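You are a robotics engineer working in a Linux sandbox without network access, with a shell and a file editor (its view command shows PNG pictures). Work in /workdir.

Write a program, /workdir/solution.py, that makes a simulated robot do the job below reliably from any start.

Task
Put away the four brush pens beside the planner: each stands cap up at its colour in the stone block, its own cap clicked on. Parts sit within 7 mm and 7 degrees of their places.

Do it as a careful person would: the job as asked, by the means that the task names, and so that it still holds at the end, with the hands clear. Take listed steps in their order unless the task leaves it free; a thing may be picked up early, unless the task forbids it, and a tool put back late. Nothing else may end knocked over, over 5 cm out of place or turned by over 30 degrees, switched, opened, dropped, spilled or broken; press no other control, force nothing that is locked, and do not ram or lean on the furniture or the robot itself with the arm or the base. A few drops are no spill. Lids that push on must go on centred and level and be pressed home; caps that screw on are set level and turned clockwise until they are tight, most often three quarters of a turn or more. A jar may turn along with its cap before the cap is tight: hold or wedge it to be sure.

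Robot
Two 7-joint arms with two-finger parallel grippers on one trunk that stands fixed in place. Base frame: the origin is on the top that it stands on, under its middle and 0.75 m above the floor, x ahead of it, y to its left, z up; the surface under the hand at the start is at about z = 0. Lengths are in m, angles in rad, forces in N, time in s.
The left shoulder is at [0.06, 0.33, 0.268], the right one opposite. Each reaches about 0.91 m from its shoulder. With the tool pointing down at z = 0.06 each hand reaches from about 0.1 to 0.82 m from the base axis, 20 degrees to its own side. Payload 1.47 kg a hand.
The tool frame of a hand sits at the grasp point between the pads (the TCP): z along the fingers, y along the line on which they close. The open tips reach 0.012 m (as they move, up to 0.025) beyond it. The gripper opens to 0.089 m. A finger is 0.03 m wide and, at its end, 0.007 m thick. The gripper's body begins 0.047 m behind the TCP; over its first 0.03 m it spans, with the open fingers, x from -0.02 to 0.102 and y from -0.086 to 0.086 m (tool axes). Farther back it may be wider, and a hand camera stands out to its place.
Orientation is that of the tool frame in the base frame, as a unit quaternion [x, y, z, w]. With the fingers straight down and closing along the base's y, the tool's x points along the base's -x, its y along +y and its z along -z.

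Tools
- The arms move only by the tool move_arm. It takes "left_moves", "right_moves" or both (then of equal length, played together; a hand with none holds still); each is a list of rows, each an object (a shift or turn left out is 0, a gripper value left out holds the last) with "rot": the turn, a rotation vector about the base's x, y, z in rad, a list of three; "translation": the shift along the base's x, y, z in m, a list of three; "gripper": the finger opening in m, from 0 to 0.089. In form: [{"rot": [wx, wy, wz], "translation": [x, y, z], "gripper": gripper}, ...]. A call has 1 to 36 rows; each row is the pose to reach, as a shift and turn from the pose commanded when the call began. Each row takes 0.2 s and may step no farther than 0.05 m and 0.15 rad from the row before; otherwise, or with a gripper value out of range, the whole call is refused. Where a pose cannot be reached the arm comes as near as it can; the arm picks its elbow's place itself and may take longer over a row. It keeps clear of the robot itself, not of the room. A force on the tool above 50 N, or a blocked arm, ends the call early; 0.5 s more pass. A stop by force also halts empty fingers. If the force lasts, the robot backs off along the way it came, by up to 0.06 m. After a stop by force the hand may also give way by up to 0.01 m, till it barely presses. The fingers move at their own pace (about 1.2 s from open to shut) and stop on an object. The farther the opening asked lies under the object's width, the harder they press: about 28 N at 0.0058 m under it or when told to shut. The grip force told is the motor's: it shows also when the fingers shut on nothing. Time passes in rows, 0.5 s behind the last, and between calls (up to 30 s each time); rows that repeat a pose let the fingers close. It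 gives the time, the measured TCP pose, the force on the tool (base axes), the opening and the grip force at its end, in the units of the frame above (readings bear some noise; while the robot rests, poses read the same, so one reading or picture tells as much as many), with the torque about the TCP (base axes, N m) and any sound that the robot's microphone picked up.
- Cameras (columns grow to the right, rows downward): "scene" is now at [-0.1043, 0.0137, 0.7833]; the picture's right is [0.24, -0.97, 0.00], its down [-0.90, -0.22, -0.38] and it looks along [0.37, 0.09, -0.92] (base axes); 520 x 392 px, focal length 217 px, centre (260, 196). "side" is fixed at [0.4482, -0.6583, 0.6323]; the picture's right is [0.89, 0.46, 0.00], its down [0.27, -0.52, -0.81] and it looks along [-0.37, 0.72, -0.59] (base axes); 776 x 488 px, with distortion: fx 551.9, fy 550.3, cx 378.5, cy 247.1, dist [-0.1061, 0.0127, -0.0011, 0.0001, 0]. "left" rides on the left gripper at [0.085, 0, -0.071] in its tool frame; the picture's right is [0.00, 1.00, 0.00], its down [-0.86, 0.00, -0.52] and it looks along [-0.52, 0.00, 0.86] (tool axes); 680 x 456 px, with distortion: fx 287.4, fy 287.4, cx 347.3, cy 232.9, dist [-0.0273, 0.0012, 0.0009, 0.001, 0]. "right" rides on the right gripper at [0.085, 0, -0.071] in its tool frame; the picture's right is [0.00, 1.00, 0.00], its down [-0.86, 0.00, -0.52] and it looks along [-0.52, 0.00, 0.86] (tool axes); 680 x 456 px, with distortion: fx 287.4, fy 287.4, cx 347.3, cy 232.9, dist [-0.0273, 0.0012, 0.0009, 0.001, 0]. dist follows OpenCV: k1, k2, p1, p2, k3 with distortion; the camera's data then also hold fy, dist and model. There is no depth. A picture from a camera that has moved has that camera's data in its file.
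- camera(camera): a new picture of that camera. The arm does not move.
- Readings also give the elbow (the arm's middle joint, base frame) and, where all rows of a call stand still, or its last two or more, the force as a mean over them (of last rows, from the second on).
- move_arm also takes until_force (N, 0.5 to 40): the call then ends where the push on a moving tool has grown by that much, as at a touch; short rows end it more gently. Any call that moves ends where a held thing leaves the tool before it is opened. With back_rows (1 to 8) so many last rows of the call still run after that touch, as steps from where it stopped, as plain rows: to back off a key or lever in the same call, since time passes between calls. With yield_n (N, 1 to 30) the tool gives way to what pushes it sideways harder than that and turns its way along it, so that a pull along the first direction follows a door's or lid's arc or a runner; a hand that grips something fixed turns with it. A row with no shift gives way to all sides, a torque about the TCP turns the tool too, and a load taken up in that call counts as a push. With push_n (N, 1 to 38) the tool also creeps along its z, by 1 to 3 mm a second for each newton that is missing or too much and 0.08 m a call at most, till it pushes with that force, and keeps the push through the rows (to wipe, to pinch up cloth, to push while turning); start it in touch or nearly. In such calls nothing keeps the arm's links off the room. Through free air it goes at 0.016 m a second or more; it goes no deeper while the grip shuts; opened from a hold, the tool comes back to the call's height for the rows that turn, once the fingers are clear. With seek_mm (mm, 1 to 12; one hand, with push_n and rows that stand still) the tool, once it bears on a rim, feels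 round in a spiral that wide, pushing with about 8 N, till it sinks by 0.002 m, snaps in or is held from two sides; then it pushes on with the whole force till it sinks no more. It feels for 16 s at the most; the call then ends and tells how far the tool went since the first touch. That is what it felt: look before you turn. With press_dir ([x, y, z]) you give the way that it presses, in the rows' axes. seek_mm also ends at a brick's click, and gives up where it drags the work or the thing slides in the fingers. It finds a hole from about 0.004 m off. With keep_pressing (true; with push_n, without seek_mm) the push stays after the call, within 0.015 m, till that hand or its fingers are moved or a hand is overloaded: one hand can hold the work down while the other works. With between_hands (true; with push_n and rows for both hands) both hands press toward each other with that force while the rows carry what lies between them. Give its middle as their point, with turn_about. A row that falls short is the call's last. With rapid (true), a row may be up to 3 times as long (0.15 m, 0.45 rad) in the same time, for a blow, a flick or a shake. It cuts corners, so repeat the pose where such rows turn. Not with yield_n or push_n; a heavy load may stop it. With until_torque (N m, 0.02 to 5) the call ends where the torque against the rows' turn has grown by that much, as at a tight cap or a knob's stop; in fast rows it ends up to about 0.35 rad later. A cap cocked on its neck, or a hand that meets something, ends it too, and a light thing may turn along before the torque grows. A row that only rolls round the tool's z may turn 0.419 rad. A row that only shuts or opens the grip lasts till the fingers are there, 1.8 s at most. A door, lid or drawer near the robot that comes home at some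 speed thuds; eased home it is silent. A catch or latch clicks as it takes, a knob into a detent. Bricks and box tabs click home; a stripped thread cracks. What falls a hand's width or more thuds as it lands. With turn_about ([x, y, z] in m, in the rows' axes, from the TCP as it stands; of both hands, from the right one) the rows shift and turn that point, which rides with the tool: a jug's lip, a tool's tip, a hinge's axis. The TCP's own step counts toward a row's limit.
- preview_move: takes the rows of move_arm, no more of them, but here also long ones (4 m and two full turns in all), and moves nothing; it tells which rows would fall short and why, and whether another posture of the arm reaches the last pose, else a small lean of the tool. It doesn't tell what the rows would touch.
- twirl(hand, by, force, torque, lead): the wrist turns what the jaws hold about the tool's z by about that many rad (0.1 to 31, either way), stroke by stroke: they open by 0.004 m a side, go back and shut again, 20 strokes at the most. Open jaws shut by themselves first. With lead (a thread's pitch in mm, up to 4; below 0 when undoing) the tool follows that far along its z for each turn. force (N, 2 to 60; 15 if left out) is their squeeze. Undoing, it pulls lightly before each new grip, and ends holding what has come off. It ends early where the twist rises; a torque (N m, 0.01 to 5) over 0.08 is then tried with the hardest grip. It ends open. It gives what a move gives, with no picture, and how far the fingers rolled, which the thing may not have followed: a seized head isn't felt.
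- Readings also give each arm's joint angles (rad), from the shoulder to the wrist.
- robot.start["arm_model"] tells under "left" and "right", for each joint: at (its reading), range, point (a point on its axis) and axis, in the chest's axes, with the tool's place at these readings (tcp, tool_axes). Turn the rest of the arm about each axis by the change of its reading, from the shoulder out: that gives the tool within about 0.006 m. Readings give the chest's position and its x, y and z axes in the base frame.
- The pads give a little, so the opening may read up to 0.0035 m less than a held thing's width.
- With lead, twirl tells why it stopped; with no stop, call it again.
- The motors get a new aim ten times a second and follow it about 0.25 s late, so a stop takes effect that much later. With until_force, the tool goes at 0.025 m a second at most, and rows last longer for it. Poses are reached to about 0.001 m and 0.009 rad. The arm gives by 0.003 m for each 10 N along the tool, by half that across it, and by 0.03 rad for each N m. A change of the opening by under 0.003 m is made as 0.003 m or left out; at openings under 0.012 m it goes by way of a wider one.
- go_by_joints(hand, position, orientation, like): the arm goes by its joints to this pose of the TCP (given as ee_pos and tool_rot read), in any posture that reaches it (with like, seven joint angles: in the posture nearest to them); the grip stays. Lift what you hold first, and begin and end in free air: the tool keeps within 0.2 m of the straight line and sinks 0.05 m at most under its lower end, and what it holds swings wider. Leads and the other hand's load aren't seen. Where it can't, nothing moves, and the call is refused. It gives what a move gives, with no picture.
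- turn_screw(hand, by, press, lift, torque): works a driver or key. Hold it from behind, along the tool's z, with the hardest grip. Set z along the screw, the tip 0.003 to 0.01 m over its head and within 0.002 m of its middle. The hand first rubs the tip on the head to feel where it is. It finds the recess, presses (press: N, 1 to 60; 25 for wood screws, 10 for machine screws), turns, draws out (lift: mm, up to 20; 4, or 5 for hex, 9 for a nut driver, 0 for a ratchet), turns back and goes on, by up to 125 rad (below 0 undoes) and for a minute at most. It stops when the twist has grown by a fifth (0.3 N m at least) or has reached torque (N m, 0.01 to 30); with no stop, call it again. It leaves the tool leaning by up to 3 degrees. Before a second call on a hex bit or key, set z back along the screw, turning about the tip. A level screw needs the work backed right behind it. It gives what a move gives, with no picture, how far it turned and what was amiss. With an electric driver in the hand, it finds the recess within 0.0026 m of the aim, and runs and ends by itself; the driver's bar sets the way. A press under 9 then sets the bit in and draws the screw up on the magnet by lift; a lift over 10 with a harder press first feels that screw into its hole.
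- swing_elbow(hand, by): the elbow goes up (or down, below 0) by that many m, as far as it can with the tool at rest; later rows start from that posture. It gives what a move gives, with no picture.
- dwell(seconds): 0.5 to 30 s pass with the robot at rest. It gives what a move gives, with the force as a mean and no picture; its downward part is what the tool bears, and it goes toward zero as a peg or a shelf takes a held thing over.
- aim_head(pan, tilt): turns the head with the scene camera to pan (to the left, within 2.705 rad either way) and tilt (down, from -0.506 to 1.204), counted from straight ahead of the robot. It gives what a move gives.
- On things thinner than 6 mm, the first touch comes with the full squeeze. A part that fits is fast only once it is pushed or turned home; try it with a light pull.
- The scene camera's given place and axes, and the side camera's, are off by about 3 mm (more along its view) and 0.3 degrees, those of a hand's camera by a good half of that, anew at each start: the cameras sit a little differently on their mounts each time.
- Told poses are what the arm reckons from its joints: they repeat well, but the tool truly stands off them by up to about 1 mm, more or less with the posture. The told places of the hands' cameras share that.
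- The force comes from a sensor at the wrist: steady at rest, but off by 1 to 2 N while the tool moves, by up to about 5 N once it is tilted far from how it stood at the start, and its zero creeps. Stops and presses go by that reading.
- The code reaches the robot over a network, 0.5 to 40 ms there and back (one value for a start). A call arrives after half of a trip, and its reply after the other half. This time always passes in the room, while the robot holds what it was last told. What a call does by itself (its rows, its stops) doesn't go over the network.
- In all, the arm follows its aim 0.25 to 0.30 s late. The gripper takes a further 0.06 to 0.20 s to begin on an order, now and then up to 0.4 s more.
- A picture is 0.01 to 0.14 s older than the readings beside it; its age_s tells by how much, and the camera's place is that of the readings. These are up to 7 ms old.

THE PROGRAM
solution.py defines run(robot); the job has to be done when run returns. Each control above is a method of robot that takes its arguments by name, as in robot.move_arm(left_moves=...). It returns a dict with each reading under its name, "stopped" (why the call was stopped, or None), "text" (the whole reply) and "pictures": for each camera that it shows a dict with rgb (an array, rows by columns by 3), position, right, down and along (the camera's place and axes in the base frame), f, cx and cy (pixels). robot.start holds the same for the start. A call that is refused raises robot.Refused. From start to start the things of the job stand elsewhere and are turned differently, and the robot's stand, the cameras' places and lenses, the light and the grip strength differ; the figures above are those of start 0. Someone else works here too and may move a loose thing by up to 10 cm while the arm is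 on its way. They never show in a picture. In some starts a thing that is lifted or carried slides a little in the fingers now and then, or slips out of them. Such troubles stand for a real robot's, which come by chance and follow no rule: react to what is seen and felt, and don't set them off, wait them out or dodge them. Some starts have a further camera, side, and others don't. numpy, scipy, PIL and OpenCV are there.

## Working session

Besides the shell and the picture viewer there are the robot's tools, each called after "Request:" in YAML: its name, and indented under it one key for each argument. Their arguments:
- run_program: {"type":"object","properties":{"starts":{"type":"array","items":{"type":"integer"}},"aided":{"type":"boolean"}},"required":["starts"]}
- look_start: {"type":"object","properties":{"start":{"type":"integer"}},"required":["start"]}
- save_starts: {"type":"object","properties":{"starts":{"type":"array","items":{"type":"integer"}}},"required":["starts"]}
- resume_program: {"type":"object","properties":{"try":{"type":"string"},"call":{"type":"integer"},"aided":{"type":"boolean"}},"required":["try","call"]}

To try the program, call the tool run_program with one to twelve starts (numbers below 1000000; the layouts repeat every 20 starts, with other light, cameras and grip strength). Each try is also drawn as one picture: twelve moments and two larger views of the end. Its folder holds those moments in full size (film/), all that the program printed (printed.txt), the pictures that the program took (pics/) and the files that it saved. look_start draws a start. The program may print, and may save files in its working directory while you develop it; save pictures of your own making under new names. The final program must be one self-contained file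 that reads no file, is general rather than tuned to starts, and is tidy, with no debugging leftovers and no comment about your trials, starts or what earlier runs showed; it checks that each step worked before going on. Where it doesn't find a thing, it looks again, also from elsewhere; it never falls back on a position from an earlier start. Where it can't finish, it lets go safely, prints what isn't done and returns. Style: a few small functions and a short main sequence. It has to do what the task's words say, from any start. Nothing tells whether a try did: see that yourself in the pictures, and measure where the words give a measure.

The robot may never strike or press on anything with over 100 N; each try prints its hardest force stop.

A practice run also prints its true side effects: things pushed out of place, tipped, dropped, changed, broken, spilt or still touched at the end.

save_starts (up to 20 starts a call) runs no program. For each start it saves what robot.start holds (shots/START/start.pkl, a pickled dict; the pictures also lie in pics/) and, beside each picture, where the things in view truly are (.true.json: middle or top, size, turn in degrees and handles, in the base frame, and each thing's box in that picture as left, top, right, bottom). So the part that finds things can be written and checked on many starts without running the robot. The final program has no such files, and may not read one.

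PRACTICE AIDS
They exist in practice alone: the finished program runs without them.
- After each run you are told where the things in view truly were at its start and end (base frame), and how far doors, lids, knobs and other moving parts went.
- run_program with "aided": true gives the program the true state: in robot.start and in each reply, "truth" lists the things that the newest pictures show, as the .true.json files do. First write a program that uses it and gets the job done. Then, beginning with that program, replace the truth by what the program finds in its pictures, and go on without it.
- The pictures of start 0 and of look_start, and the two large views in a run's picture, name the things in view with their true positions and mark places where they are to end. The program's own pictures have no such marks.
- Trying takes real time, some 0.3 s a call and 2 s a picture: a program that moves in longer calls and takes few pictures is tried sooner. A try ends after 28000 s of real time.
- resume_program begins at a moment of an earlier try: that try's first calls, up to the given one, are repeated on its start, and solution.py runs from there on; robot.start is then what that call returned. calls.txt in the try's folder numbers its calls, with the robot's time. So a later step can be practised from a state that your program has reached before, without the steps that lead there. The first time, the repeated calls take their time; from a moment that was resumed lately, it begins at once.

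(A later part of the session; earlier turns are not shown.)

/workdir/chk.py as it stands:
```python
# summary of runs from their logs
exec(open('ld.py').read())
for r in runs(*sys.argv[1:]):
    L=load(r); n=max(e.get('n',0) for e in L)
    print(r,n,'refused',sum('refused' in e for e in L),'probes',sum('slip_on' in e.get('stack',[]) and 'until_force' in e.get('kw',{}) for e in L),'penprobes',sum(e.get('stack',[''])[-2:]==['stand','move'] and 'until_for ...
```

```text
truly, at the start (base frame, m): stone pen block middle [0.206, -0.094, 0.028], turned -80.0 degrees; ochre brush pen middle [0.287, 0.275, 0.005], turned -93.0 degrees; sand brush pen middle [0.324, 0.31, 0.005], turned -114.0 degrees; sage brush pen middle [0.424, -0.068, 0.017], turned 14.0 degrees; rose brush pen middle [0.357, -0.177, 0.005], turned 151.0 degrees; ochre pen cap middle [0.206, 0.145, 0.006], turned -90.0 degrees; sand pen cap middle [0.251, -0.285, 0.006], turned -90.0 degrees; sage pen cap middle [0.324, 0.083, 0.017], turned 152.0 degrees; rose pen cap middle [0.216, 0.218, 0.006], turned -93.0 degrees; left calendar page middle [0.379, 0.151, 0.012], its own corners [[0.261, 0.18, 0.014], [0.307, 0.05, 0.009], [0.5, 0.122, 0.009], [0.45, 0.25, 0.014]], 100% lying open; planner cover middle [0.379, 0.154, 0.007], turned to 177.9 degrees (shut 0.0, open 180.0); right calendar page middle [0.428, 0.02, 0.013], its own corners [[0.307, 0.05, 0.009], [0.357, -0.079, 0.014], [0.546, -0.008, 0.014], [0.5, 0.121, 0.009]], 100% lying open; planner middle [0.431, 0.017, 0.007], turned -70.0 degrees; binder clip lever middle [0.353, 0.216, 0.015], turned to 32.3 degrees (shut 0.0, open 67.0); binder clip lever middle [0.471, -0.042, 0.015], turned to 31.4 degrees (shut 0.0, open 68.0); wire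 binder clip middle [0.35, 0.227, 0.002], turned 108.0 degrees
truly, at the end (base frame, m): stone pen block middle [0.206, -0.094, 0.028], turned -80.0 degrees; ochre brush pen middle [0.2, -0.025, 0.102], turned 131.0 degrees; sand brush pen middle [0.209, -0.071, 0.102], turned 120.0 degrees; sage brush pen middle [0.217, -0.116, 0.102], turned 129.0 degrees; rose brush pen middle [0.225, -0.161, 0.102], turned -59.0 degrees; ochre pen cap middle [0.2, -0.026, 0.177], turned -40.0 degrees; sand pen cap middle [0.209, -0.071, 0.177], turned -71.0 degrees; sage pen cap middle [0.217, -0.116, 0.177], turned -79.0 degrees; rose pen cap middle [0.225, -0.161, 0.177], turned -70.0 degrees; shopping card middle [0.34, 0.78, 0.0], its own corners [[0.308, 0.836, 0.0], [0.299, 0.731, 0.0], [0.372, 0.724, 0.0], [0.381, 0.829, 0.0]], 100% lying open; print key middle [0.316, -0.582, 0.039], slid to -0.0 (shut 0.0, open 0.002); swatch card middle [0.26, 0.6, 0.0], its own corners [[0.216, 0.647, 0.0], [0.231, 0.543, 0.0], [0.304, 0.553, 0.0], [0.289, 0.657, 0.0]], 100% lying open; label printer's power key middle [0.316, -0.534, 0.039], slid to -0.0 (shut 0.0, open 0.002); ink pad lid middle [0.399, 0.6, 0.014], turned to -0.0 degrees (shut 0.0, open 175.0); label printer middle [0.36, -0.56, 0.018], turned -90.0 degrees; cassette flap middle [0.39, -0.56, 0.035], turned to -0.0 degrees (shut 0.0, open 110.0)
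truly, parts that move: planner cover turns from 0 (shut) to 180 (open) degrees: 177.9 at the start, 177.9 to 178 on the way, 177.9 at the end; binder clip lever turns from 0 (shut) to 67 (open) degrees: 32.3 at the start, 32.3 to 32.3 on the way, 32.3 at the end; binder clip lever turns from 0 (shut) to 68 (open) degrees: 31.4 at the start, 31.4 to 31.4 on the way, 31.4 at the end; print key slides from 0 (shut) to 2 (open) mm: -0 at the start, -0 to -0 on the way, -0 at the end; label printer's power key slides from 0 (shut) to 2 (open) mm: -0 at the start, -0 to -0 on the way, -0 at the end; cassette flap turns from 0 (shut) to 110 (open) degrees: -0 at the start, -0 to -0 on the way, -0 at the end; binder clip lever turns from 0 (shut) to 68 (open) degrees: 31.4 at the start, 31.4 to 31.4 on the way, 31.4 at the end; binder clip lever turns from 0 (shut) to 67 (open) degrees: 32.3 at the start, 32.3 to 33.9 on the way, 32.5 at the end

start 66: the program ran to its end; ended at 475 s after 289 calls; force stops 0; side effects: none; picture: runs/020_start66/film.png
truly, at the start (base frame, m): stone pen block middle [0.226, -0.133, 0.028], turned -97.0 degrees; ochre brush pen middle [0.287, 0.274, 0.005], turned -93.0 degrees; sand brush pen middle [0.324, 0.31, 0.005], turned -114.0 degrees; sage brush pen middle [0.436, -0.061, 0.017], turned 11.0 degrees; rose brush pen middle [0.339, -0.193, 0.005], turned 150.0 degrees; ochre pen cap middle [0.206, 0.145, 0.006], turned -90.0 degrees; sand pen cap middle [0.251, -0.285, 0.006], turned -90.0 degrees; sage pen cap middle [0.345, 0.095, 0.017], turned 148.0 degrees; rose pen cap middle [0.202, 0.204, 0.006], turned -94.0 degrees; left calendar page middle [0.404, 0.16, 0.012], its own corners [[0.288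, 0.195, 0.014], [0.327, 0.063, 0.009], [0.523, 0.123, 0.009], [0.481, 0.255, 0.014]], 100% lying open; planner cover middle [0.404, 0.162, 0.007], turned to 177.9 degrees (shut 0.0, open 180.0); binder clip lever middle [0.382, 0.226, 0.015], turned to 32.4 degrees (shut 0.0, open 67.0); right calendar page middle [0.445, 0.026, 0.013], its own corners [[0.327, 0.063, 0.009], [0.369, -0.068, 0.014], [0.562, -0.009, 0.014], [0.523, 0.123, 0.009]], 100% lying open; bookmark ribbon middle [0.293, 0.06, 0.002], its own corners [[0.325, 0.064, 0.006], [0.323, 0.072, 0.006], [0.26, 0.056, 0.0], [0.262, 0.047, 0.0]], 100% lying open; planner middle [0.448, 0.023, 0.007], turned -73.0 degrees; wire binder clip middle [0.379, 0.237, 0.002], turned 105.0 degrees
truly, at the end (base frame, m): stone pen block middle [0.226, -0.133, 0.028], turned -97.0 degrees; ochre brush pen middle [0.242, -0.065, 0.102], turned 142.0 degrees; sand brush pen middle [0.236, -0.11, 0.102], turned 60.0 degrees; sage brush pen middle [0.231, -0.156, 0.102], turned 110.0 degrees; rose brush pen middle [0.225, -0.201, 0.102], turned -97.0 degrees; ochre pen cap middle [0.241, -0.066, 0.177], turned -49.0 degrees; sand pen cap middle [0.236, -0.11, 0.177], turned -70.0 degrees; sage pen cap middle [0.231, -0.156, 0.177], turned -89.0 degrees; rose pen cap middle [0.225, -0.201, 0.177], turned -89.0 degrees; shopping card middle [0.34, 0.78, 0.0], its own corners [[0.308, 0.835, 0.0], [0.299, 0.731, 0.0], [0.372, 0.724, 0.0], [0.382, 0.829, 0.0]], 100% lying open; print key middle [0.316, -0.582, 0.039], slid to -0.0 (shut 0.0, open 0.002); swatch card middle [0.26, 0.6, 0.0], its own corners [[0.216, 0.647, 0.0], [0.231, 0.543, 0.0], [0.304, 0.553, 0.0], [0.289, 0.657, 0.0]], 100% lying open; label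 printer's power key middle [0.316, -0.534, 0.039], slid to -0.0 (shut 0.0, open 0.002); ink pad lid middle [0.399, 0.6, 0.014], turned to -0.0 degrees (shut 0.0, open 175.0); label printer middle [0.36, -0.56, 0.018], turned -90.0 degrees; cassette flap middle [0.39, -0.56, 0.035], turned to -0.0 degrees (shut 0.0, open 110.0)
truly, parts that move: planner cover turns from 0 (shut) to 180 (open) degrees: 177.9 at the start, 177.9 to 178 on the way, 177.9 at the end; binder clip lever turns from 0 (shut) to 67 (open) degrees: 32.4 at the start, 32.2 to 33.4 on the way, 33.1 at the end; cassette flap turns from 0 (shut) to 110 (open) degrees: -0 at the start, -0 to -0 on the way, -0 at the end; label printer's power key slides from 0 (shut) to 2 (open) mm: -0 at the start, -0 to -0 on the way, -0 at the end; print key slides from 0 (shut) to 2 (open) mm: -0 at the start, -0 to -0 on the way, -0 at the end; binder clip lever turns from 0 (shut) to 68 (open) degrees: 31.4 at the start, 31.4 to 31.4 on the way, 31.4 at the end; planner spine turns from -2 (shut) to 93 (open) degrees: 89 at the start, 89 to 89 on the way, 89 at the end; ink pad lid turns from 0 (shut) to 175 (open) degrees: -0 at the start, -0 to -0 on the way, -0 at the end

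start 67: the program ran to its end; ended at 449 s after 272 calls; force stops 0; side effects: none; picture: runs/020_start67/film.png
truly, at the start (base frame, m): stone pen block middle [0.188, -0.151, 0.028], turned -106.0 degrees; ochre brush pen middle [0.287, 0.224, 0.005], turned -93.0 degrees; sand brush pen middle [0.305, 0.265, 0.005], turned -111.0 degrees; sage brush pen middle [0.446, -0.119, 0.017], turned 5.0 degrees; rose brush pen middle [0.348, -0.229, 0.005], turned 153.0 degrees; ochre pen cap middle [0.206, 0.095, 0.006], turned -90.0 degrees; sand pen cap middle [0.26, -0.333, 0.006], turned -87.0 degrees; sage pen cap middle [0.372, 0.046, 0.017], turned 142.0 degrees; rose pen cap middle [0.192, 0.16, 0.006], turned -91.0 degrees; left calendar page middle [0.438, 0.104, 0.012], its own corners [[0.326, 0.152, 0.014], [0.351, 0.016, 0.009], [0.552, 0.055, 0.009], [0.524, 0.19, 0.014]], 100% lying open; planner cover middle [0.438, 0.106, 0.007], turned to 177.9 degrees (shut 0.0, open 180.0); binder clip lever middle [0.423, 0.172, 0.015], turned to 32.4 degrees (shut 0.0, open 67.0); bookmark ribbon middle [0.317, 0.016, 0.002], its own corners [[0.349, 0.017, 0.006], [0.348, 0.025, 0.006], [0.283, 0.016, 0.0], [0.284, 0.008, 0.0]], 100% lying open; right calendar page middle [0.465, -0.033, 0.013], its own corners [[0.351, 0.016, 0.009], [0.379, -0.119, 0.014], [0.577, -0.081, 0.014], [0.552, 0.055, 0.009]], 100% lying open; review page middle [0.465, -0.033, 0.012], its own corners [[0.351, 0.016, 0.009], [0.379, -0.119, 0.014], [0.577, -0.081, 0.014], [0.552, 0.055, 0.009]], 100% lying open; wire binder clip middle [0.421, 0.183, 0.002], turned 98.0 degrees
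truly, at the end (base frame, m): stone pen block middle [0.187, -0.151, 0.028], turned -106.0 degrees; ochre brush pen middle [0.213, -0.086, 0.102], turned 139.0 degrees; sand brush pen middle [0.201, -0.131, 0.102], turned 80.0 degrees; sage brush pen middle [0.188, -0.176, 0.102], turned 101.0 degrees; rose brush pen middle [0.175, -0.219, 0.102], turned -90.0 degrees; ochre pen cap middle [0.213, -0.086, 0.177], turned -60.0 degrees; sand pen cap middle [0.201, -0.131, 0.177], turned -90.0 degrees; sage pen cap middle [0.188, -0.176, 0.177], turned -89.0 degrees; rose pen cap middle [0.175, -0.219, 0.177], turned -99.0 degrees; print key middle [0.316, -0.632, 0.039], slid to -0.0 (shut 0.0, open 0.002); shopping card middle [0.34, 0.73, 0.0], its own corners [[0.308, 0.785, 0.0], [0.299, 0.681, 0.0], [0.372, 0.674, 0.0], [0.382, 0.779, 0.0]], 100% lying open; label printer's power key middle [0.316, -0.584, 0.039], slid to -0.0 (shut 0.0, open 0.002); label printer middle [0.36, -0.61, 0.018], turned -90.0 degrees; cassette flap middle [0.39, -0.61, 0.035], turned to -0.0 degrees (shut 0.0, open 110.0); misspelt label middle [0.245, -0.59, 0.0], turned -66.0 degrees; punch plunger middle [0.492, 0.75, 0.043], slid to -0.0 (shut 0.0, open 0.007)
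truly, parts that move: planner cover turns from 0 (shut) to 180 (open) degrees: 177.9 at the start, 177.9 to 178 on the way, 177.9 at the end; binder clip lever turns from 0 (shut) to 67 (open) degrees: 32.4 at the start, 32.2 to 33.8 on the way, 32.2 at the end; cassette flap turns from 0 (shut) to 110 (open) degrees: -0 at the start, -0 to -0 on the way, -0 at the end; label printer's power key slides from 0 (shut) to 2 (open) mm: -0 at the start, -0 to -0 on the way, -0 at the end; print key slides from 0 (shut) to 2 (open) mm: -0 at the start, -0 to -0 on the way, -0 at the end; binder clip lever turns from 0 (shut) to 68 (open) degrees: 31.4 at the start, 31.4 to 31.4 on the way, 31.4 at the end; punch plunger slides from 0 (shut) to 7 (open) mm: -0 at the start, -0 to -0 on the way, -0 at the end; ink pad lid turns from 0 (shut) to 175 (open) degrees: -0 at the start, -0 to -0 on the way, -0 at the end

start 68: the program ran to its end; ended at 456 s after 267 calls; force stops 0; side effects: none; picture: runs/020_start68/film.png
truly, at the start (base frame, m): stone pen block middle [0.203, -0.109, 0.028], turned -71.0 degrees; ochre brush pen middle [0.287, 0.274, 0.005], turned -93.0 degrees; sand brush pen middle [0.324, 0.31, 0.005], turned -114.0 degrees; sage brush pen middle [0.473, -0.065, 0.017], turned 21.0 degrees; rose brush pen middle [0.366, -0.187, 0.005], turned 157.0 degrees; ochre pen cap middle [0.206, 0.145, 0.006], turned -90.0 degrees; sand pen cap middle [0.251, -0.285, 0.006], turned -90.0 degrees; sage pen cap middle [0.356, 0.074, 0.017], turned 158.0 degrees; rose pen cap middle [0.186, 0.192, 0.006], turned -87.0 degrees; left calendar page middle [0.404, 0.147, 0.012], its own corners [[0.283, 0.163, 0.014], [0.344, 0.039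, 0.009], [0.527, 0.131, 0.009], [0.464, 0.253, 0.014]], 100% lying open; planner cover middle [0.403, 0.15, 0.007], turned to 177.9 degrees (shut 0.0, open 180.0); right calendar page middle [0.467, 0.023, 0.013], its own corners [[0.344, 0.039, 0.009], [0.407, -0.083, 0.014], [0.587, 0.007, 0.014], [0.527, 0.131, 0.009]], 100% lying open; binder clip lever middle [0.371, 0.209, 0.015], turned to 32.3 degrees (shut 0.0, open 67.0); bookmark ribbon middle [0.311, 0.03, 0.002], its own corners [[0.342, 0.039, 0.006], [0.339, 0.047, 0.006], [0.279, 0.021, 0.0], [0.282, 0.013, 0.0]], 100% lying open; planner middle [0.47, 0.019, 0.007], turned -63.0 degrees; wire binder clip middle [0.366, 0.219, 0.002], turned 114.0 degrees
truly, at the end (base frame, m): stone pen block middle [0.203, -0.109, 0.028], turned -71.0 degrees; ochre brush pen middle [0.187, -0.041, 0.102], turned 152.0 degrees; sand brush pen middle [0.202, -0.085, 0.102], turned 121.0 degrees; sage brush pen middle [0.217, -0.129, 0.102], turned 140.0 degrees; rose brush pen middle [0.231, -0.173, 0.102], turned -58.0 degrees; ochre pen cap middle [0.187, -0.042, 0.177], turned -29.0 degrees; sand pen cap middle [0.202, -0.085, 0.177], turned -90.0 degrees; sage pen cap middle [0.217, -0.129, 0.177], turned -69.0 degrees; rose pen cap middle [0.231, -0.173, 0.177], turned -70.0 degrees; shopping card middle [0.34, 0.78, 0.0], its own corners [[0.308, 0.835, 0.0], [0.299, 0.731, 0.0], [0.372, 0.724, 0.0], [0.382, 0.829, 0.0]], 100% lying open; print key middle [0.316, -0.582, 0.039], slid to -0.0 (shut 0.0, open 0.002); swatch card middle [0.26, 0.6, 0.0], its own corners [[0.216, 0.647, 0.0], [0.231, 0.543, 0.0], [0.304, 0.553, 0.0], [0.289, 0.657, 0.0]], 100% lying open; label printer's power key middle [0.316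, -0.534, 0.039], slid to -0.0 (shut 0.0, open 0.002); ink pad lid middle [0.399, 0.6, 0.014], turned to -0.0 degrees (shut 0.0, open 175.0); label printer middle [0.36, -0.56, 0.018], turned -90.0 degrees; cassette flap middle [0.39, -0.56, 0.035], turned to -0.0 degrees (shut 0.0, open 110.0)
truly, parts that move: planner cover turns from 0 (shut) to 180 (open) degrees: 177.9 at the start, 177.9 to 177.9 on the way, 177.9 at the end; binder clip lever turns from 0 (shut) to 67 (open) degrees: 32.3 at the start, 32.3 to 33.8 on the way, 32.3 at the end; cassette flap turns from 0 (shut) to 110 (open) degrees: -0 at the start, -0 to -0 on the way, -0 at the end; label printer's power key slides from 0 (shut) to 2 (open) mm: -0 at the start, -0 to -0 on the way, -0 at the end; print key slides from 0 (shut) to 2 (open) mm: -0 at the start, -0 to -0 on the way, -0 at the end; binder clip lever turns from 0 (shut) to 68 (open) degrees: 31.4 at the start, 31.4 to 31.4 on the way, 31.4 at the end; ink pad lid turns from 0 (shut) to 175 (open) degrees: -0 at the start, -0 to -0 on the way, -0 at the end; planner spine turns from -2 (shut) to 93 (open) degrees: 89 at the start, 89 to 89 on the way, 89 at the end

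start 69: the program ran to its end; ended at 460 s after 269 calls; force stops 0; side effects: none; picture: runs/020_start69/film.png
truly, at the start (base frame, m): stone pen block middle [0.189, -0.027, 0.028], turned -96.0 degrees; ochre brush pen middle [0.284, 0.373, 0.005], turned -94.0 degrees; sand brush pen middle [0.324, 0.41, 0.005], turned -114.0 degrees; sage brush pen middle [0.445, 0.026, 0.017], turned 18.0 degrees; rose brush pen middle [0.35, -0.1, 0.005], turned 152.0 degrees; ochre pen cap middle [0.2, 0.245, 0.006], turned -91.0 degrees; sand pen cap middle [0.251, -0.185, 0.006], turned -90.0 degrees; sage pen cap middle [0.334, 0.17, 0.017], turned 156.0 degrees; rose pen cap middle [0.2, 0.292, 0.006], turned -92.0 degrees; sepia fineliner cap middle [0.669, -0.087, 0.122], turned 0.0 degrees; blush highlighter cap middle [0.669, -0.113, 0.122], turned 0.0 degrees; black fineliner cap middle [0.669, -0.061, 0.122], turned 0.0 degrees; sepia fineliner middle [0.67, -0.087, 0.066], turned 0.0 degrees; blush highlighter middle [0.67, -0.113, 0.066], turned 0.0 degrees; black fineliner middle [0.67, -0.061, 0.066], turned 0.0 degrees; marker stand middle [0.67, -0.1, 0.029], turned -90.0 degrees
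truly, at the end (base frame, m): stone pen block middle [0.189, -0.027, 0.028], turned -96.0 degrees; ochre brush pen middle [0.203, 0.04, 0.102], turned 135.0 degrees; sand brush pen middle [0.198, -0.005, 0.102], turned 58.0 degrees; sage brush pen middle [0.193, -0.051, 0.102], turned 111.0 degrees; rose brush pen middle [0.189, -0.096, 0.102], turned -90.0 degrees; ochre pen cap middle [0.203, 0.04, 0.177], turned -70.0 degrees; sand pen cap middle [0.198, -0.005, 0.177], turned -110.0 degrees; sage pen cap middle [0.193, -0.051, 0.177], turned -99.0 degrees; rose pen cap middle [0.189, -0.096, 0.177], turned -90.0 degrees; swatch card middle [0.26, 0.7, 0.0], its own corners [[0.216, 0.747, 0.0], [0.231, 0.643, 0.0], [0.304, 0.653, 0.0], [0.289, 0.757, 0.0]], 100% lying open; ink pad lid middle [0.399, 0.7, 0.014], turned to -0.0 degrees (shut 0.0, open 175.0); sepia ink pad middle [0.4, 0.7, 0.006], turned -90.0 degrees; shopping card middle [0.34, 0.88, 0.0], its own corners [[0.308, 0.935, 0.0], [0.299, 0.831, 0.0], [0.372, 0.824, 0.0], [0.382, 0.929, 0.0]], 100% lying open; 'to do' stamp middle [0.488, 0.752, 0.017], turned -78.0 degrees; 'done' stamp middle [0.479, 0.642, 0.017], turned -57.0 degrees; print key middle [0.316, -0.482, 0.039], slid to -0.0 (shut 0.0, open 0.002)
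truly, parts that move: print key slides from 0 (shut) to 2 (open) mm: -0 at the start, -0 to -0 on the way, -0 at the end; cassette flap turns from 0 (shut) to 110 (open) degrees: -0 at the start, -0 to -0 on the way, -0 at the end; planner cover turns from 0 (shut) to 180 (open) degrees: 177.9 at the start, 177.9 to 178 on the way, 177.9 at the end; binder clip lever turns from 0 (shut) to 67 (open) degrees: 32.5 at the start, 32.3 to 33.5 on the way, 33 at the end; binder clip lever turns from 0 (shut) to 68 (open) degrees: 31.4 at the start, 31.4 to 31.4 on the way, 31.4 at the end; label printer's power key slides from 0 (shut) to 2 (open) mm: -0 at the start, -0 to -0 on the way, -0 at the end; ink pad lid turns from 0 (shut) to 175 (open) degrees: -0 at the start, -0 to -0 on the way, -0 at the end; binder clip lever turns from 0 (shut) to 68 (open) degrees: 31.4 at the start, 31.4 to 31.4 on the way, 31.4 at the end

start 70: the program ran to its end; ended at 525 s after 315 calls; force stops 0; side effects: none; picture: runs/020_start70/film.png
truly, at the start (base frame, m): stone pen block middle [0.184, -0.021, 0.028], turned -73.0 degrees; ochre brush pen middle [0.287, 0.325, 0.005], turned -93.0 degrees; sand brush pen middle [0.324, 0.36, 0.005], turned -114.0 degrees; sage brush pen middle [0.431, -0.016, 0.017], turned 16.0 degrees; rose brush pen middle [0.368, -0.132, 0.005], turned 156.0 degrees; ochre pen cap middle [0.206, 0.195, 0.006], turned -90.0 degrees; sand pen cap middle [0.251, -0.235, 0.006], turned -90.0 degrees; sage pen cap middle [0.327, 0.132, 0.017], turned 153.0 degrees; rose pen cap middle [0.191, 0.248, 0.006], turned -88.0 degrees; left calendar page middle [0.381, 0.201, 0.012], its own corners [[0.262, 0.227, 0.014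], [0.311, 0.098, 0.009], [0.502, 0.175, 0.009], [0.449, 0.302, 0.014]], 100% lying open; planner cover middle [0.38, 0.204, 0.007], turned to 177.9 degrees (shut 0.0, open 180.0); binder clip lever middle [0.353, 0.265, 0.015], turned to 32.3 degrees (shut 0.0, open 67.0); wire binder clip middle [0.349, 0.276, 0.002], turned 109.0 degrees; olive highlighter cap middle [0.429, 0.355, 0.006], turned 67.0 degrees; binder clip lever middle [0.478, 0.011, 0.015], turned to 31.4 degrees (shut 0.0, open 68.0); right calendar page middle [0.433, 0.072, 0.013], its own corners [[0.311, 0.098, 0.009], [0.365, -0.029, 0.014], [0.552, 0.046, 0.014], [0.502, 0.175, 0.009]], 100% lying open
truly, at the end (base frame, m): stone pen block middle [0.184, -0.021, 0.028], turned -73.0 degrees; ochre brush pen middle [0.171, 0.048, 0.102], turned 120.0 degrees; sand brush pen middle [0.185, 0.003, 0.102], turned 90.0 degrees; sage brush pen middle [0.198, -0.041, 0.102], turned 90.0 degrees; rose brush pen middle [0.211, -0.085, 0.102], turned -103.0 degrees; ochre pen cap middle [0.171, 0.047, 0.177], turned -59.0 degrees; sand pen cap middle [0.185, 0.003, 0.177], turned -90.0 degrees; sage pen cap middle [0.199, -0.042, 0.177], turned -92.0 degrees; rose pen cap middle [0.211, -0.085, 0.177], turned -119.0 degrees; swatch card middle [0.26, 0.65, 0.0], its own corners [[0.216, 0.697, 0.0], [0.231, 0.593, 0.0], [0.304, 0.603, 0.0], [0.289, 0.707, 0.0]], 100% lying open; shopping card middle [0.34, 0.83, 0.0], its own corners [[0.308, 0.886, 0.0], [0.299, 0.781, 0.0], [0.372, 0.774, 0.0], [0.381, 0.879, 0.0]], 100% lying open; ink pad lid middle [0.399, 0.65, 0.014], turned to -0.0 degrees (shut 0.0, open 175.0); sepia ink pad middle [0.4, 0.65, 0.006], turned -90.0 degrees; print key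 middle [0.316, -0.532, 0.039], slid to -0.0 (shut 0.0, open 0.002); 'to do' stamp middle [0.488, 0.702, 0.017], turned -78.0 degrees; punch plunger middle [0.492, 0.85, 0.043], slid to -0.0 (shut 0.0, open 0.007)
truly, parts that move: planner cover turns from 0 (shut) to 180 (open) degrees: 177.9 at the start, 177.9 to 177.9 on the way, 177.9 at the end; binder clip lever turns from 0 (shut) to 67 (open) degrees: 32.3 at the start, 32.3 to 32.3 on the way, 32.3 at the end; binder clip lever turns from 0 (shut) to 68 (open) degrees: 31.4 at the start, 31.4 to 31.4 on the way, 31.4 at the end; print key slides from 0 (shut) to 2 (open) mm: -0 at the start, -0 to -0 on the way, -0 at the end; label printer's power key slides from 0 (shut) to 2 (open) mm: -0 at the start, -0 to -0 on the way, -0 at the end; cassette flap turns from 0 (shut) to 110 (open) degrees: -0 at the start, -0 to -0 on the way, -0 at the end; binder clip lever turns from 0 (shut) to 67 (open) degrees: 32.3 at the start, 32.3 to 34.4 on the way, 32.3 at the end; binder clip lever turns from 0 (shut) to 68 (open) degrees: 31.4 at the start, 31.4 to 31.4 on the way, 31.4 at the end
217 Trying again: the cap does not click.

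start 71: the program ran to its end; ended at 450 s after 265 calls; force stops 0; side effects: none; picture: runs/020_start71/film.png
truly, at the start (base frame, m): stone pen block middle [0.189, -0.101, 0.028], turned -95.0 degrees; ochre brush pen middle [0.287, 0.274, 0.005], turned -93.0 degrees; sand brush pen middle [0.324, 0.31, 0.005], turned -114.0 degrees; sage brush pen middle [0.442, -0.06, 0.017], turned 12.0 degrees; rose brush pen middle [0.356, -0.179, 0.005], turned 151.0 degrees; ochre pen cap middle [0.206, 0.145, 0.006], turned -90.0 degrees; sand pen cap middle [0.251, -0.285, 0.006], turned -90.0 degrees; sage pen cap middle [0.348, 0.095, 0.017], turned 149.0 degrees; rose pen cap middle [0.213, 0.215, 0.006], turned -93.0 degrees; left calendar page middle [0.407, 0.161, 0.012], its own corners [[0.291, 0.195, 0.014], [0.331, 0.063, 0.009], [0.526, 0.125, 0.009], [0.483, 0.256, 0.014]], 100% lying open; right calendar page middle [0.45, 0.028, 0.013], its own corners [[0.331, 0.063, 0.009], [0.375, -0.068, 0.014], [0.567, -0.006, 0.014], [0.526, 0.125, 0.009]], 100% lying open; planner cover middle [0.407, 0.163, 0.007], turned to 177.9 degrees (shut 0.0, open 180.0); planner middle [0.453, 0.024, 0.007], turned -72.0 degrees; binder clip lever middle [0.384, 0.227, 0.015], turned to 32.5 degrees (shut 0.0, open 67.0); binder clip lever middle [0.49, -0.036, 0.015], turned to 31.4 degrees (shut 0.0, open 68.0); wire binder clip middle [0.381, 0.237, 0.002], turned 105.0 degrees
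truly, at the end (base frame, m): stone pen block middle [0.189, -0.101, 0.028], turned -95.0 degrees; ochre brush pen middle [0.202, -0.033, 0.102], turned 141.0 degrees; sand brush pen middle [0.198, -0.079, 0.102], turned 79.0 degrees; sage brush pen middle [0.193, -0.124, 0.102], turned 121.0 degrees; rose brush pen middle [0.189, -0.17, 0.102], turned -89.0 degrees; ochre pen cap middle [0.202, -0.033, 0.177], turned -50.0 degrees; sand pen cap middle [0.198, -0.079, 0.177], turned -80.0 degrees; sage pen cap middle [0.193, -0.124, 0.177], turned -88.0 degrees; rose pen cap middle [0.189, -0.17, 0.177], turned -89.0 degrees; shopping card middle [0.34, 0.78, 0.0], its own corners [[0.308, 0.835, 0.0], [0.299, 0.731, 0.0], [0.372, 0.724, 0.0], [0.382, 0.829, 0.0]], 100% lying open; print key middle [0.316, -0.582, 0.039], slid to -0.0 (shut 0.0, open 0.002); swatch card middle [0.26, 0.6, 0.0], its own corners [[0.216, 0.647, 0.0], [0.231, 0.543, 0.0], [0.304, 0.553, 0.0], [0.289, 0.657, 0.0]], 100% lying open; label printer's power key middle [0.316, -0.534, 0.039], slid to -0.0 (shut 0.0, open 0.002); ink pad lid middle [0.399, 0.6, 0.014], turned to -0.0 degrees (shut 0.0, open 175.0); label printer middle [0.36, -0.56, 0.018], turned -90.0 degrees; cassette flap middle [0.39, -0.56, 0.035], turned to -0.0 degrees (shut 0.0, open 110.0)
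truly, parts that move: planner cover turns from 0 (shut) to 180 (open) degrees: 177.9 at the start, 177.9 to 177.9 on the way, 177.9 at the end; binder clip lever turns from 0 (shut) to 67 (open) degrees: 32.5 at the start, 32.5 to 32.5 on the way, 32.5 at the end; binder clip lever turns from 0 (shut) to 68 (open) degrees: 31.4 at the start, 31.4 to 31.4 on the way, 31.4 at the end; cassette flap turns from 0 (shut) to 110 (open) degrees: -0 at the start, -0 to -0 on the way, -0 at the end; binder clip lever turns from 0 (shut) to 67 (open) degrees: 32.5 at the start, 32 to 33.2 on the way, 33.2 at the end; print key slides from 0 (shut) to 2 (open) mm: -0 at the start, -0 to -0 on the way, -0 at the end; label printer's power key slides from 0 (shut) to 2 (open) mm: -0 at the start, -0 to -0 on the way, -0 at the end; binder clip lever turns from 0 (shut) to 68 (open) degrees: 31.4 at the start, 31.4 to 31.4 on the way, 31.4 at the end

start 72: the program ran to its end; ended at 590 s after 354 calls; force stops 0; side effects: none; picture: runs/020_start72/film.png
truly, at the start (base frame, m): stone pen block middle [0.211, -0.019, 0.028], turned -99.0 degrees; ochre brush pen middle [0.272, 0.323, 0.005], turned -90.0 degrees; sand brush pen middle [0.324, 0.36, 0.005], turned -114.0 degrees; sage brush pen middle [0.431, -0.018, 0.017], turned 14.0 degrees; rose brush pen middle [0.367, -0.117, 0.005], turned 154.0 degrees; ochre pen cap middle [0.198, 0.189, 0.006], turned -87.0 degrees; sand pen cap middle [0.251, -0.235, 0.006], turned -90.0 degrees; sage pen cap middle [0.332, 0.134, 0.017], turned 151.0 degrees; rose pen cap middle [0.206, 0.27, 0.006], turned -90.0 degrees; binder clip lever middle [0.479, 0.008, 0.015], turned to 31.4 degrees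 (shut 0.0, open 68.0); right calendar page middle [0.436, 0.07, 0.013], its own corners [[0.315, 0.101, 0.009], [0.364, -0.028, 0.014], [0.554, 0.04, 0.014], [0.509, 0.171, 0.009]], 100% lying open; wire binder clip middle [0.482, -0.003, 0.002], turned -70.0 degrees; planner middle [0.439, 0.067, 0.007], turned -70.0 degrees; black fineliner cap middle [0.669, -0.111, 0.122], turned 0.0 degrees; sepia fineliner cap middle [0.669, -0.137, 0.122], turned 0.0 degrees; blush highlighter cap middle [0.669, -0.163, 0.122], turned 0.0 degrees
truly, at the end (base frame, m): stone pen block middle [0.211, -0.019, 0.028], turned -99.0 degrees; ochre brush pen middle [0.229, 0.049, 0.102], turned 113.0 degrees; sand brush pen middle [0.222, 0.003, 0.102], turned 132.0 degrees; sage brush pen middle [0.214, -0.042, 0.102], turned 141.0 degrees; rose brush pen middle [0.207, -0.089, 0.102], turned -100.0 degrees; ochre pen cap middle [0.229, 0.049, 0.177], turned -70.0 degrees; sand pen cap middle [0.222, 0.003, 0.177], turned -101.0 degrees; sage pen cap middle [0.214, -0.042, 0.177], turned -80.0 degrees; rose pen cap middle [0.207, -0.089, 0.177], turned 161.0 degrees; swatch card middle [0.26, 0.65, 0.0], its own corners [[0.216, 0.697, 0.0], [0.231, 0.593, 0.0], [0.304, 0.603, 0.0], [0.289, 0.707, 0.0]], 100% lying open; shopping card middle [0.34, 0.83, 0.0], its own corners [[0.308, 0.886, 0.0], [0.299, 0.781, 0.0], [0.372, 0.774, 0.0], [0.381, 0.879, 0.0]], 100% lying open; ink pad lid middle [0.399, 0.65, 0.014], turned to -0.0 degrees (shut 0.0, open 175.0); sepia ink pad middle [0.4, 0.65, 0.006], turned -90.0 degrees; print key middle [0.316, -0.532, 0.039], slid to -0.0 (shut 0.0, open 0.002); 'to do' stamp middle [0.488, 0.702, 0.017], turned -78.0 degrees; punch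 plunger middle [0.492, 0.85, 0.043], slid to -0.0 (shut 0.0, open 0.007)
truly, parts that move: binder clip lever turns from 0 (shut) to 68 (open) degrees: 31.4 at the start, 31.4 to 31.4 on the way, 31.4 at the end; print key slides from 0 (shut) to 2 (open) mm: -0 at the start, -0 to -0 on the way, -0 at the end; cassette flap turns from 0 (shut) to 110 (open) degrees: -0 at the start, -0 to -0 on the way, -0 at the end; planner cover turns from 0 (shut) to 180 (open) degrees: 177.9 at the start, 177.9 to 177.9 on the way, 177.9 at the end; binder clip lever turns from 0 (shut) to 67 (open) degrees: 32.2 at the start, 32.2 to 33.8 on the way, 32.4 at the end; label printer's power key slides from 0 (shut) to 2 (open) mm: -0 at the start, -0 to -0 on the way, -0 at the end; planner spine turns from -2 (shut) to 93 (open) degrees: 89 at the start, 89 to 89 on the way, 89 at the end; ink pad lid turns from 0 (shut) to 175 (open) degrees: -0 at the start, -0 to -0 on the way, -0 at the end
256 Trying again: the cap does not click.

start 73: the program ran to its end; ended at 545 s after 321 calls; force stops 0; side effects: none; picture: runs/020_start73/film.png
truly, at the start (base frame, m): stone pen block middle [0.162, -0.072, 0.028], turned -74.0 degrees; ochre brush pen middle [0.237, 0.275, 0.005], turned -93.0 degrees; sand brush pen middle [0.274, 0.31, 0.005], turned -114.0 degrees; sage brush pen middle [0.378, -0.072, 0.017], turned 16.0 degrees; rose brush pen middle [0.317, -0.167, 0.005], turned 154.0 degrees; ochre pen cap middle [0.156, 0.145, 0.006], turned -90.0 degrees; sand pen cap middle [0.201, -0.285, 0.006], turned -90.0 degrees; sage pen cap middle [0.272, 0.075, 0.017], turned 154.0 degrees; rose pen cap middle [0.156, 0.22, 0.006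], turned -90.0 degrees; left calendar page middle [0.326, 0.145, 0.012], its own corners [[0.207, 0.169, 0.014], [0.257, 0.041, 0.009], [0.447, 0.12, 0.009], [0.393, 0.246, 0.014]], 100% lying open; planner cover middle [0.325, 0.147, 0.007], turned to 177.9 degrees (shut 0.0, open 180.0); binder clip lever middle [0.297, 0.209, 0.015], turned to 32.3 degrees (shut 0.0, open 67.0); olive highlighter cap middle [0.379, 0.305, 0.006], turned 67.0 degrees; wire binder clip middle [0.293, 0.219, 0.002], turned 110.0 degrees; right calendar page middle [0.379, 0.016, 0.013], its own corners [[0.257, 0.041, 0.009], [0.312, -0.085, 0.014], [0.498, -0.009, 0.014], [0.447, 0.12, 0.009]], 100% lying open; planner middle [0.382, 0.012, 0.007], turned -68.0 degrees
truly, at the end (base frame, m): stone pen block middle [0.162, -0.072, 0.028], turned -74.0 degrees; ochre brush pen middle [0.15, -0.003, 0.102], turned 141.0 degrees; sand brush pen middle [0.163, -0.048, 0.102], turned 160.0 degrees; sage brush pen middle [0.174, -0.092, 0.102], turned 121.0 degrees; rose brush pen middle [0.188, -0.136, 0.102], turned -102.0 degrees; ochre pen cap middle [0.15, -0.003, 0.177], turned -30.0 degrees; sand pen cap middle [0.162, -0.048, 0.177], turned -43.0 degrees; sage pen cap middle [0.174, -0.092, 0.177], turned -89.0 degrees; rose pen cap middle [0.188, -0.136, 0.177], turned -136.0 degrees; shopping card middle [0.29, 0.78, 0.0], its own corners [[0.258, 0.836, 0.0], [0.249, 0.731, 0.0], [0.322, 0.724, 0.0], [0.331, 0.829, 0.0]], 100% lying open; print key middle [0.266, -0.582, 0.039], slid to -0.0 (shut 0.0, open 0.002); punch plunger middle [0.442, 0.8, 0.043], slid to -0.0 (shut 0.0, open 0.007); ink pad lid middle [0.349, 0.6, 0.014], turned to -0.0 degrees (shut 0.0, open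 175.0); cassette flap middle [0.34, -0.56, 0.035], turned to -0.0 degrees (shut 0.0, open 110.0); label printer middle [0.31, -0.56, 0.018], turned -90.0 degrees; swatch card middle [0.21, 0.6, 0.0], its own corners [[0.166, 0.647, 0.0], [0.181, 0.543, 0.0], [0.254, 0.553, 0.0], [0.239, 0.657, 0.0]], 100% lying open
truly, parts that move: planner cover turns from 0 (shut) to 180 (open) degrees: 177.9 at the start, 177.9 to 177.9 on the way, 177.9 at the end; binder clip lever turns from 0 (shut) to 67 (open) degrees: 32.3 at the start, 32.3 to 33.1 on the way, 32.5 at the end; cassette flap turns from 0 (shut) to 110 (open) degrees: -0 at the start, -0 to -0 on the way, -0 at the end; print key slides from 0 (shut) to 2 (open) mm: -0 at the start, -0 to -0 on the way, -0 at the end; label printer's power key slides from 0 (shut) to 2 (open) mm: -0 at the start, -0 to -0 on the way, -0 at the end; binder clip lever turns from 0 (shut) to 68 (open) degrees: 31.4 at the start, 31.4 to 31.4 on the way, 31.4 at the end; ink pad lid turns from 0 (shut) to 175 (open) degrees: -0 at the start, -0 to -0 on the way, -0 at the end; punch plunger slides from 0 (shut) to 7 (open) mm: -0 at the start, -0 to -0 on the way, -0 at the end
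```

```bash
cd /workdir; ls runs | tail -13 | tr '\n' ' '; python3 chk.py 020 | cut -c1-170; python3 show.py 020_start62 261 283 | cut -c1-190
```

```text
019_start63 020_start54 020_start62 020_start64 020_start65 020_start66 020_start67 020_start68 020_start69 020_start70 020_start71 020_start72 020_start73 020_start54 293 refused 0 probes 14 penprobes 4 []
020_start62 397 refused 0 probes 3 penprobes 8 ['the left arm was stopped: stopped (left hand): the held thing left the tool; the commanded pose is now the measured one.'
020_start64 270 refused 0 probes 4 penprobes 4 []
020_start65 269 refused 0 probes 5 penprobes 4 []
020_start66 289 refused 0 probes 6 penprobes 10 []
020_start67 272 refused 0 probes 6 penprobes 4 []
020_start68 267 refused 0 probes 4 penprobes 4 []
020_start69 269 refused 0 probes 5 penprobes 4 []
020_start70 315 refused 0 probes 8 penprobes 4 ['the cap does not click.']
020_start71 265 refused 0 probes 4 penprobes 4 []
020_start72 354 refused 0 probes 21 penprobes 4 ['the cap does not click.']
020_start73 321 refused 0 probes 22 penprobes 4 []
261 mo l ['pick'] 349.9 76.3 123.2 w 13.2 F 0.2 0.0 -0.1   [sac tool 4.8 0.0 20.2 tilt 89]
262 mo l ['pick'] 362.5 45.0 280.5 w 13.2 F 0.1 0.1 -0.1   [sac tool 5.7 0.3 20.5 tilt 89]
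263 go l ['travel'] 254.6 -66.4 286.6 w 0.0 F -1.4 -0.4 0.0 STOP and): the held thing left the tool; the comma  heard: thud
NOTE Trying again: the left arm was stopped: stopped (left hand): the held thing left the tool; the commanded pose is now the measured one.
264 mo l ['recover'] 256.2 -65.2 286.7 w 88.9 F -0.2 0.0 -0.1  
265 go l ['travel'] 341.2 30.3 337.7 w 88.9 F 0.0 -0.1 0.1  
266 pic l ['overlook']
   block err 1.2 0.9 0.0
   rods [('cap', '73 -70'), ('cap', '448 -92')]
267 go l ['travel'] 423.1 -53.8 280.7 w 88.9 F 0.2 -0.2 0.1  
268 mo l ['inspect'] 424.4 -18.3 110.9 w 88.9 F 0.1 -0.2 -0.2  
269 pic l ['inspect']
270 mo l ['inspect'] 449.1 -83.9 110.5 w 88.9 F 0.2 0.0 -0.2  
271 pic l ['inspect']
   rods [('cap', '448 -92')]
   rods [('cap', '447 -92')]
   stereo_rod 447.0 -92.2 6.5 | -0.947 -0.321 0.000
272 mo l ['confirm'] 422.5 -54.9 280.9 w 88.9 F -0.1 -0.2 0.0  
   in_tool 4.0 0.0 20.7 | 1.000 0.000 0.000
273 go l ['travel'] 422.5 -55.0 280.5 w 88.9 F 0.0 0.0 -0.1  
274 mo l ['inspect'] 427.7 -21.9 111.8 w 88.9 F 0.2 0.1 -0.1  
275 pic l ['inspect']
276 mo l ['inspect'] 450.4 -89.7 112.3 w 88.9 F 0.2 0.5 0.0  
277 pic l ['inspect']
   rods [('cap', '447 -92')]
   rods [('cap', '447 -92')]
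   stereo_rod 447.6 -92.4 5.8 | -0.947 -0.321 0.000
278 mo l ['pick'] 451.3 -90.6 111.5 w 41.1 F 0.0 0.0 -0.1  
279 mo l ['pick'] 451.2 -91.4 46.5 w 27.3 F 0.3 0.0 0.1   [sac tool 5.5 0.1 40.5 tilt 91]
280 mo l ['pick'] 451.8 -91.4 30.7 w 27.3 F 0.0 0.2 0.6 STOP 13 (left hand): the force on the tool changed  [sac tool 6.0 0.3 24.7 tilt 91]
281 mo l ['pick'] 451.8 -91.4 30.7 w 27.3 F 0.1 0.0 0.1   [sac tool 6.0 0.3 24.7 tilt 91]
282 mo l ['pick'] 453.0 -92.2 34.4 w 6.4 F -0.1 0.7 6.1   [sac tool 6.6 -0.7 28.4 tilt 91]
NOTE Trying again: the left hand is empty.
283 mo l ['recover'] 452.9 -92.1 34.4 w 22.0 F 0.1 0.0 -0.1   [sac tool 7.5 -0.5 28.4 tilt 91]
```

```bash
cd /workdir && python3 show.py 020_start70 209 219 | cut -c1-190; echo; python3 show.py 020_start72 246 258 | cut -c1-190
```

```text
209 mo r ['slip_on'] 225.5 -93.8 230.7 w 12.9 F -1.1 -1.1 -0.4   [roc tool 3.6 -0.5 14.7 tilt 1]
210 mo r ['slip_on'] 229.6 -94.9 230.6 w 12.9 F -1.0 -1.2 -0.2   [roc tool 3.5 0.3 14.4 tilt 1]
211 mo r ['slip_on'] 229.2 -95.0 206.7 w 12.9 F -1.2 -1.3 1.3 STOP 14 (right hand): the force on the tool change  [roc tool 3.6 0.5 14.9 tilt 1]
212 mo r ['slip_on'] 228.8 -95.4 230.5 w 12.9 F -1.2 -1.7 -0.7   [roc tool 3.4 -0.0 14.8 tilt 1]
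213 mo r ['slip_on'] 227.9 -96.8 231.4 w 12.9 F -1.0 -1.4 -0.1   [roc tool 3.3 -0.3 15.1 tilt 1]
214 mo r ['slip_on'] 228.3 -96.2 196.3 w 11.6 F -1.4 -1.2 -0.3   [roc tool 3.2 0.1 10.7 tilt 1]
215 mo r ['cap'] 228.6 -95.6 180.5 w 11.6 F -1.3 -1.3 2.2 STOP 11 (right hand): the force on the tool change  [roc tool 3.4 -0.0 11.1 tilt 1]
216 mo r ['cap'] 228.3 -95.7 180.2 w 11.6 F -1.3 -1.3 3.1 STOP 5 (right hand): the force on the tool changed  [roc tool 3.2 -0.3 10.9 tilt 1]
217 mo r ['cap'] 228.4 -96.3 171.6 w 11.6 F 0.7 -2.6 13.2   [roc tool 0.6 -0.3 4.1 tilt 28]
NOTE Trying again: the cap does not click.
218 mo r ['recover'] 227.2 -95.9 233.3 w 11.6 F -1.1 -1.4 -0.1   [roc tool 0.3 -0.1 3.7 tilt 27]
219 mo r ['recover'] 266.9 -118.1 233.8 w 11.6 F -1.4 -1.4 -0.2   [roc tool 0.8 0.5 3.1 tilt 27]

246 mo r ['slip_on'] 219.9 -100.9 231.2 w 11.2 F -1.5 0.4 1.9   [roc tool 8.2 -0.3 12.7 tilt 6]
247 mo r ['slip_on'] 219.7 -100.0 211.2 w 11.2 F -1.4 0.2 3.7 STOP 13 (right hand): the force on the tool change  [roc tool 7.2 0.1 11.8 tilt 6]
248 mo r ['slip_on'] 219.5 -100.9 231.1 w 11.2 F -1.2 0.4 1.9   [roc tool 8.1 0.1 13.0 tilt 6]
249 mo r ['slip_on'] 215.9 -97.3 231.0 w 11.2 F -1.4 0.3 1.9   [roc tool 8.0 0.1 12.2 tilt 6]
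250 mo r ['slip_on'] 215.8 -97.3 211.1 w 11.2 F -1.6 0.3 3.2 STOP 13 (right hand): the force on the tool change  [roc tool 8.1 0.0 12.1 tilt 6]
251 mo r ['slip_on'] 215.4 -98.4 230.8 w 11.2 F -1.3 0.2 1.8   [roc tool 7.8 0.4 12.6 tilt 6]
252 mo r ['slip_on'] 220.7 -103.8 231.6 w 11.2 F -1.5 0.2 2.1   [roc tool 7.6 -0.4 12.5 tilt 6]
253 mo r ['slip_on'] 221.0 -103.6 196.5 w 11.2 F -1.3 0.1 2.4   [roc tool 7.5 -0.1 12.5 tilt 6]
254 mo r ['cap'] 221.0 -102.2 185.2 w 11.2 F -1.3 0.2 4.5 STOP 9 (right hand): the force on the tool changed  [roc tool 7.2 0.2 12.2 tilt 6]
255 mo r ['cap'] 220.8 -102.7 185.0 w 11.2 F -1.5 0.2 5.2 STOP 5 (right hand): the force on the tool changed  [roc tool 8.1 0.5 13.0 tilt 5]
256 mo r ['cap'] 221.0 -102.2 185.1 w 11.2 F -1.0 0.2 7.4 STOP 6 (right hand): the force on the tool changed  [roc tool 8.2 0.2 12.1 tilt 5]
NOTE Trying again: the cap does not click.
257 mo r ['recover'] 220.1 -103.2 249.4 w 11.2 F -1.4 0.3 1.8   [roc tool 8.4 0.2 12.3 tilt 6]
258 mo r ['recover'] 248.9 -137.4 249.3 w 11.2 F -1.3 0.4 2.1   [roc tool 8.3 -0.1 12.3 tilt 6]
```

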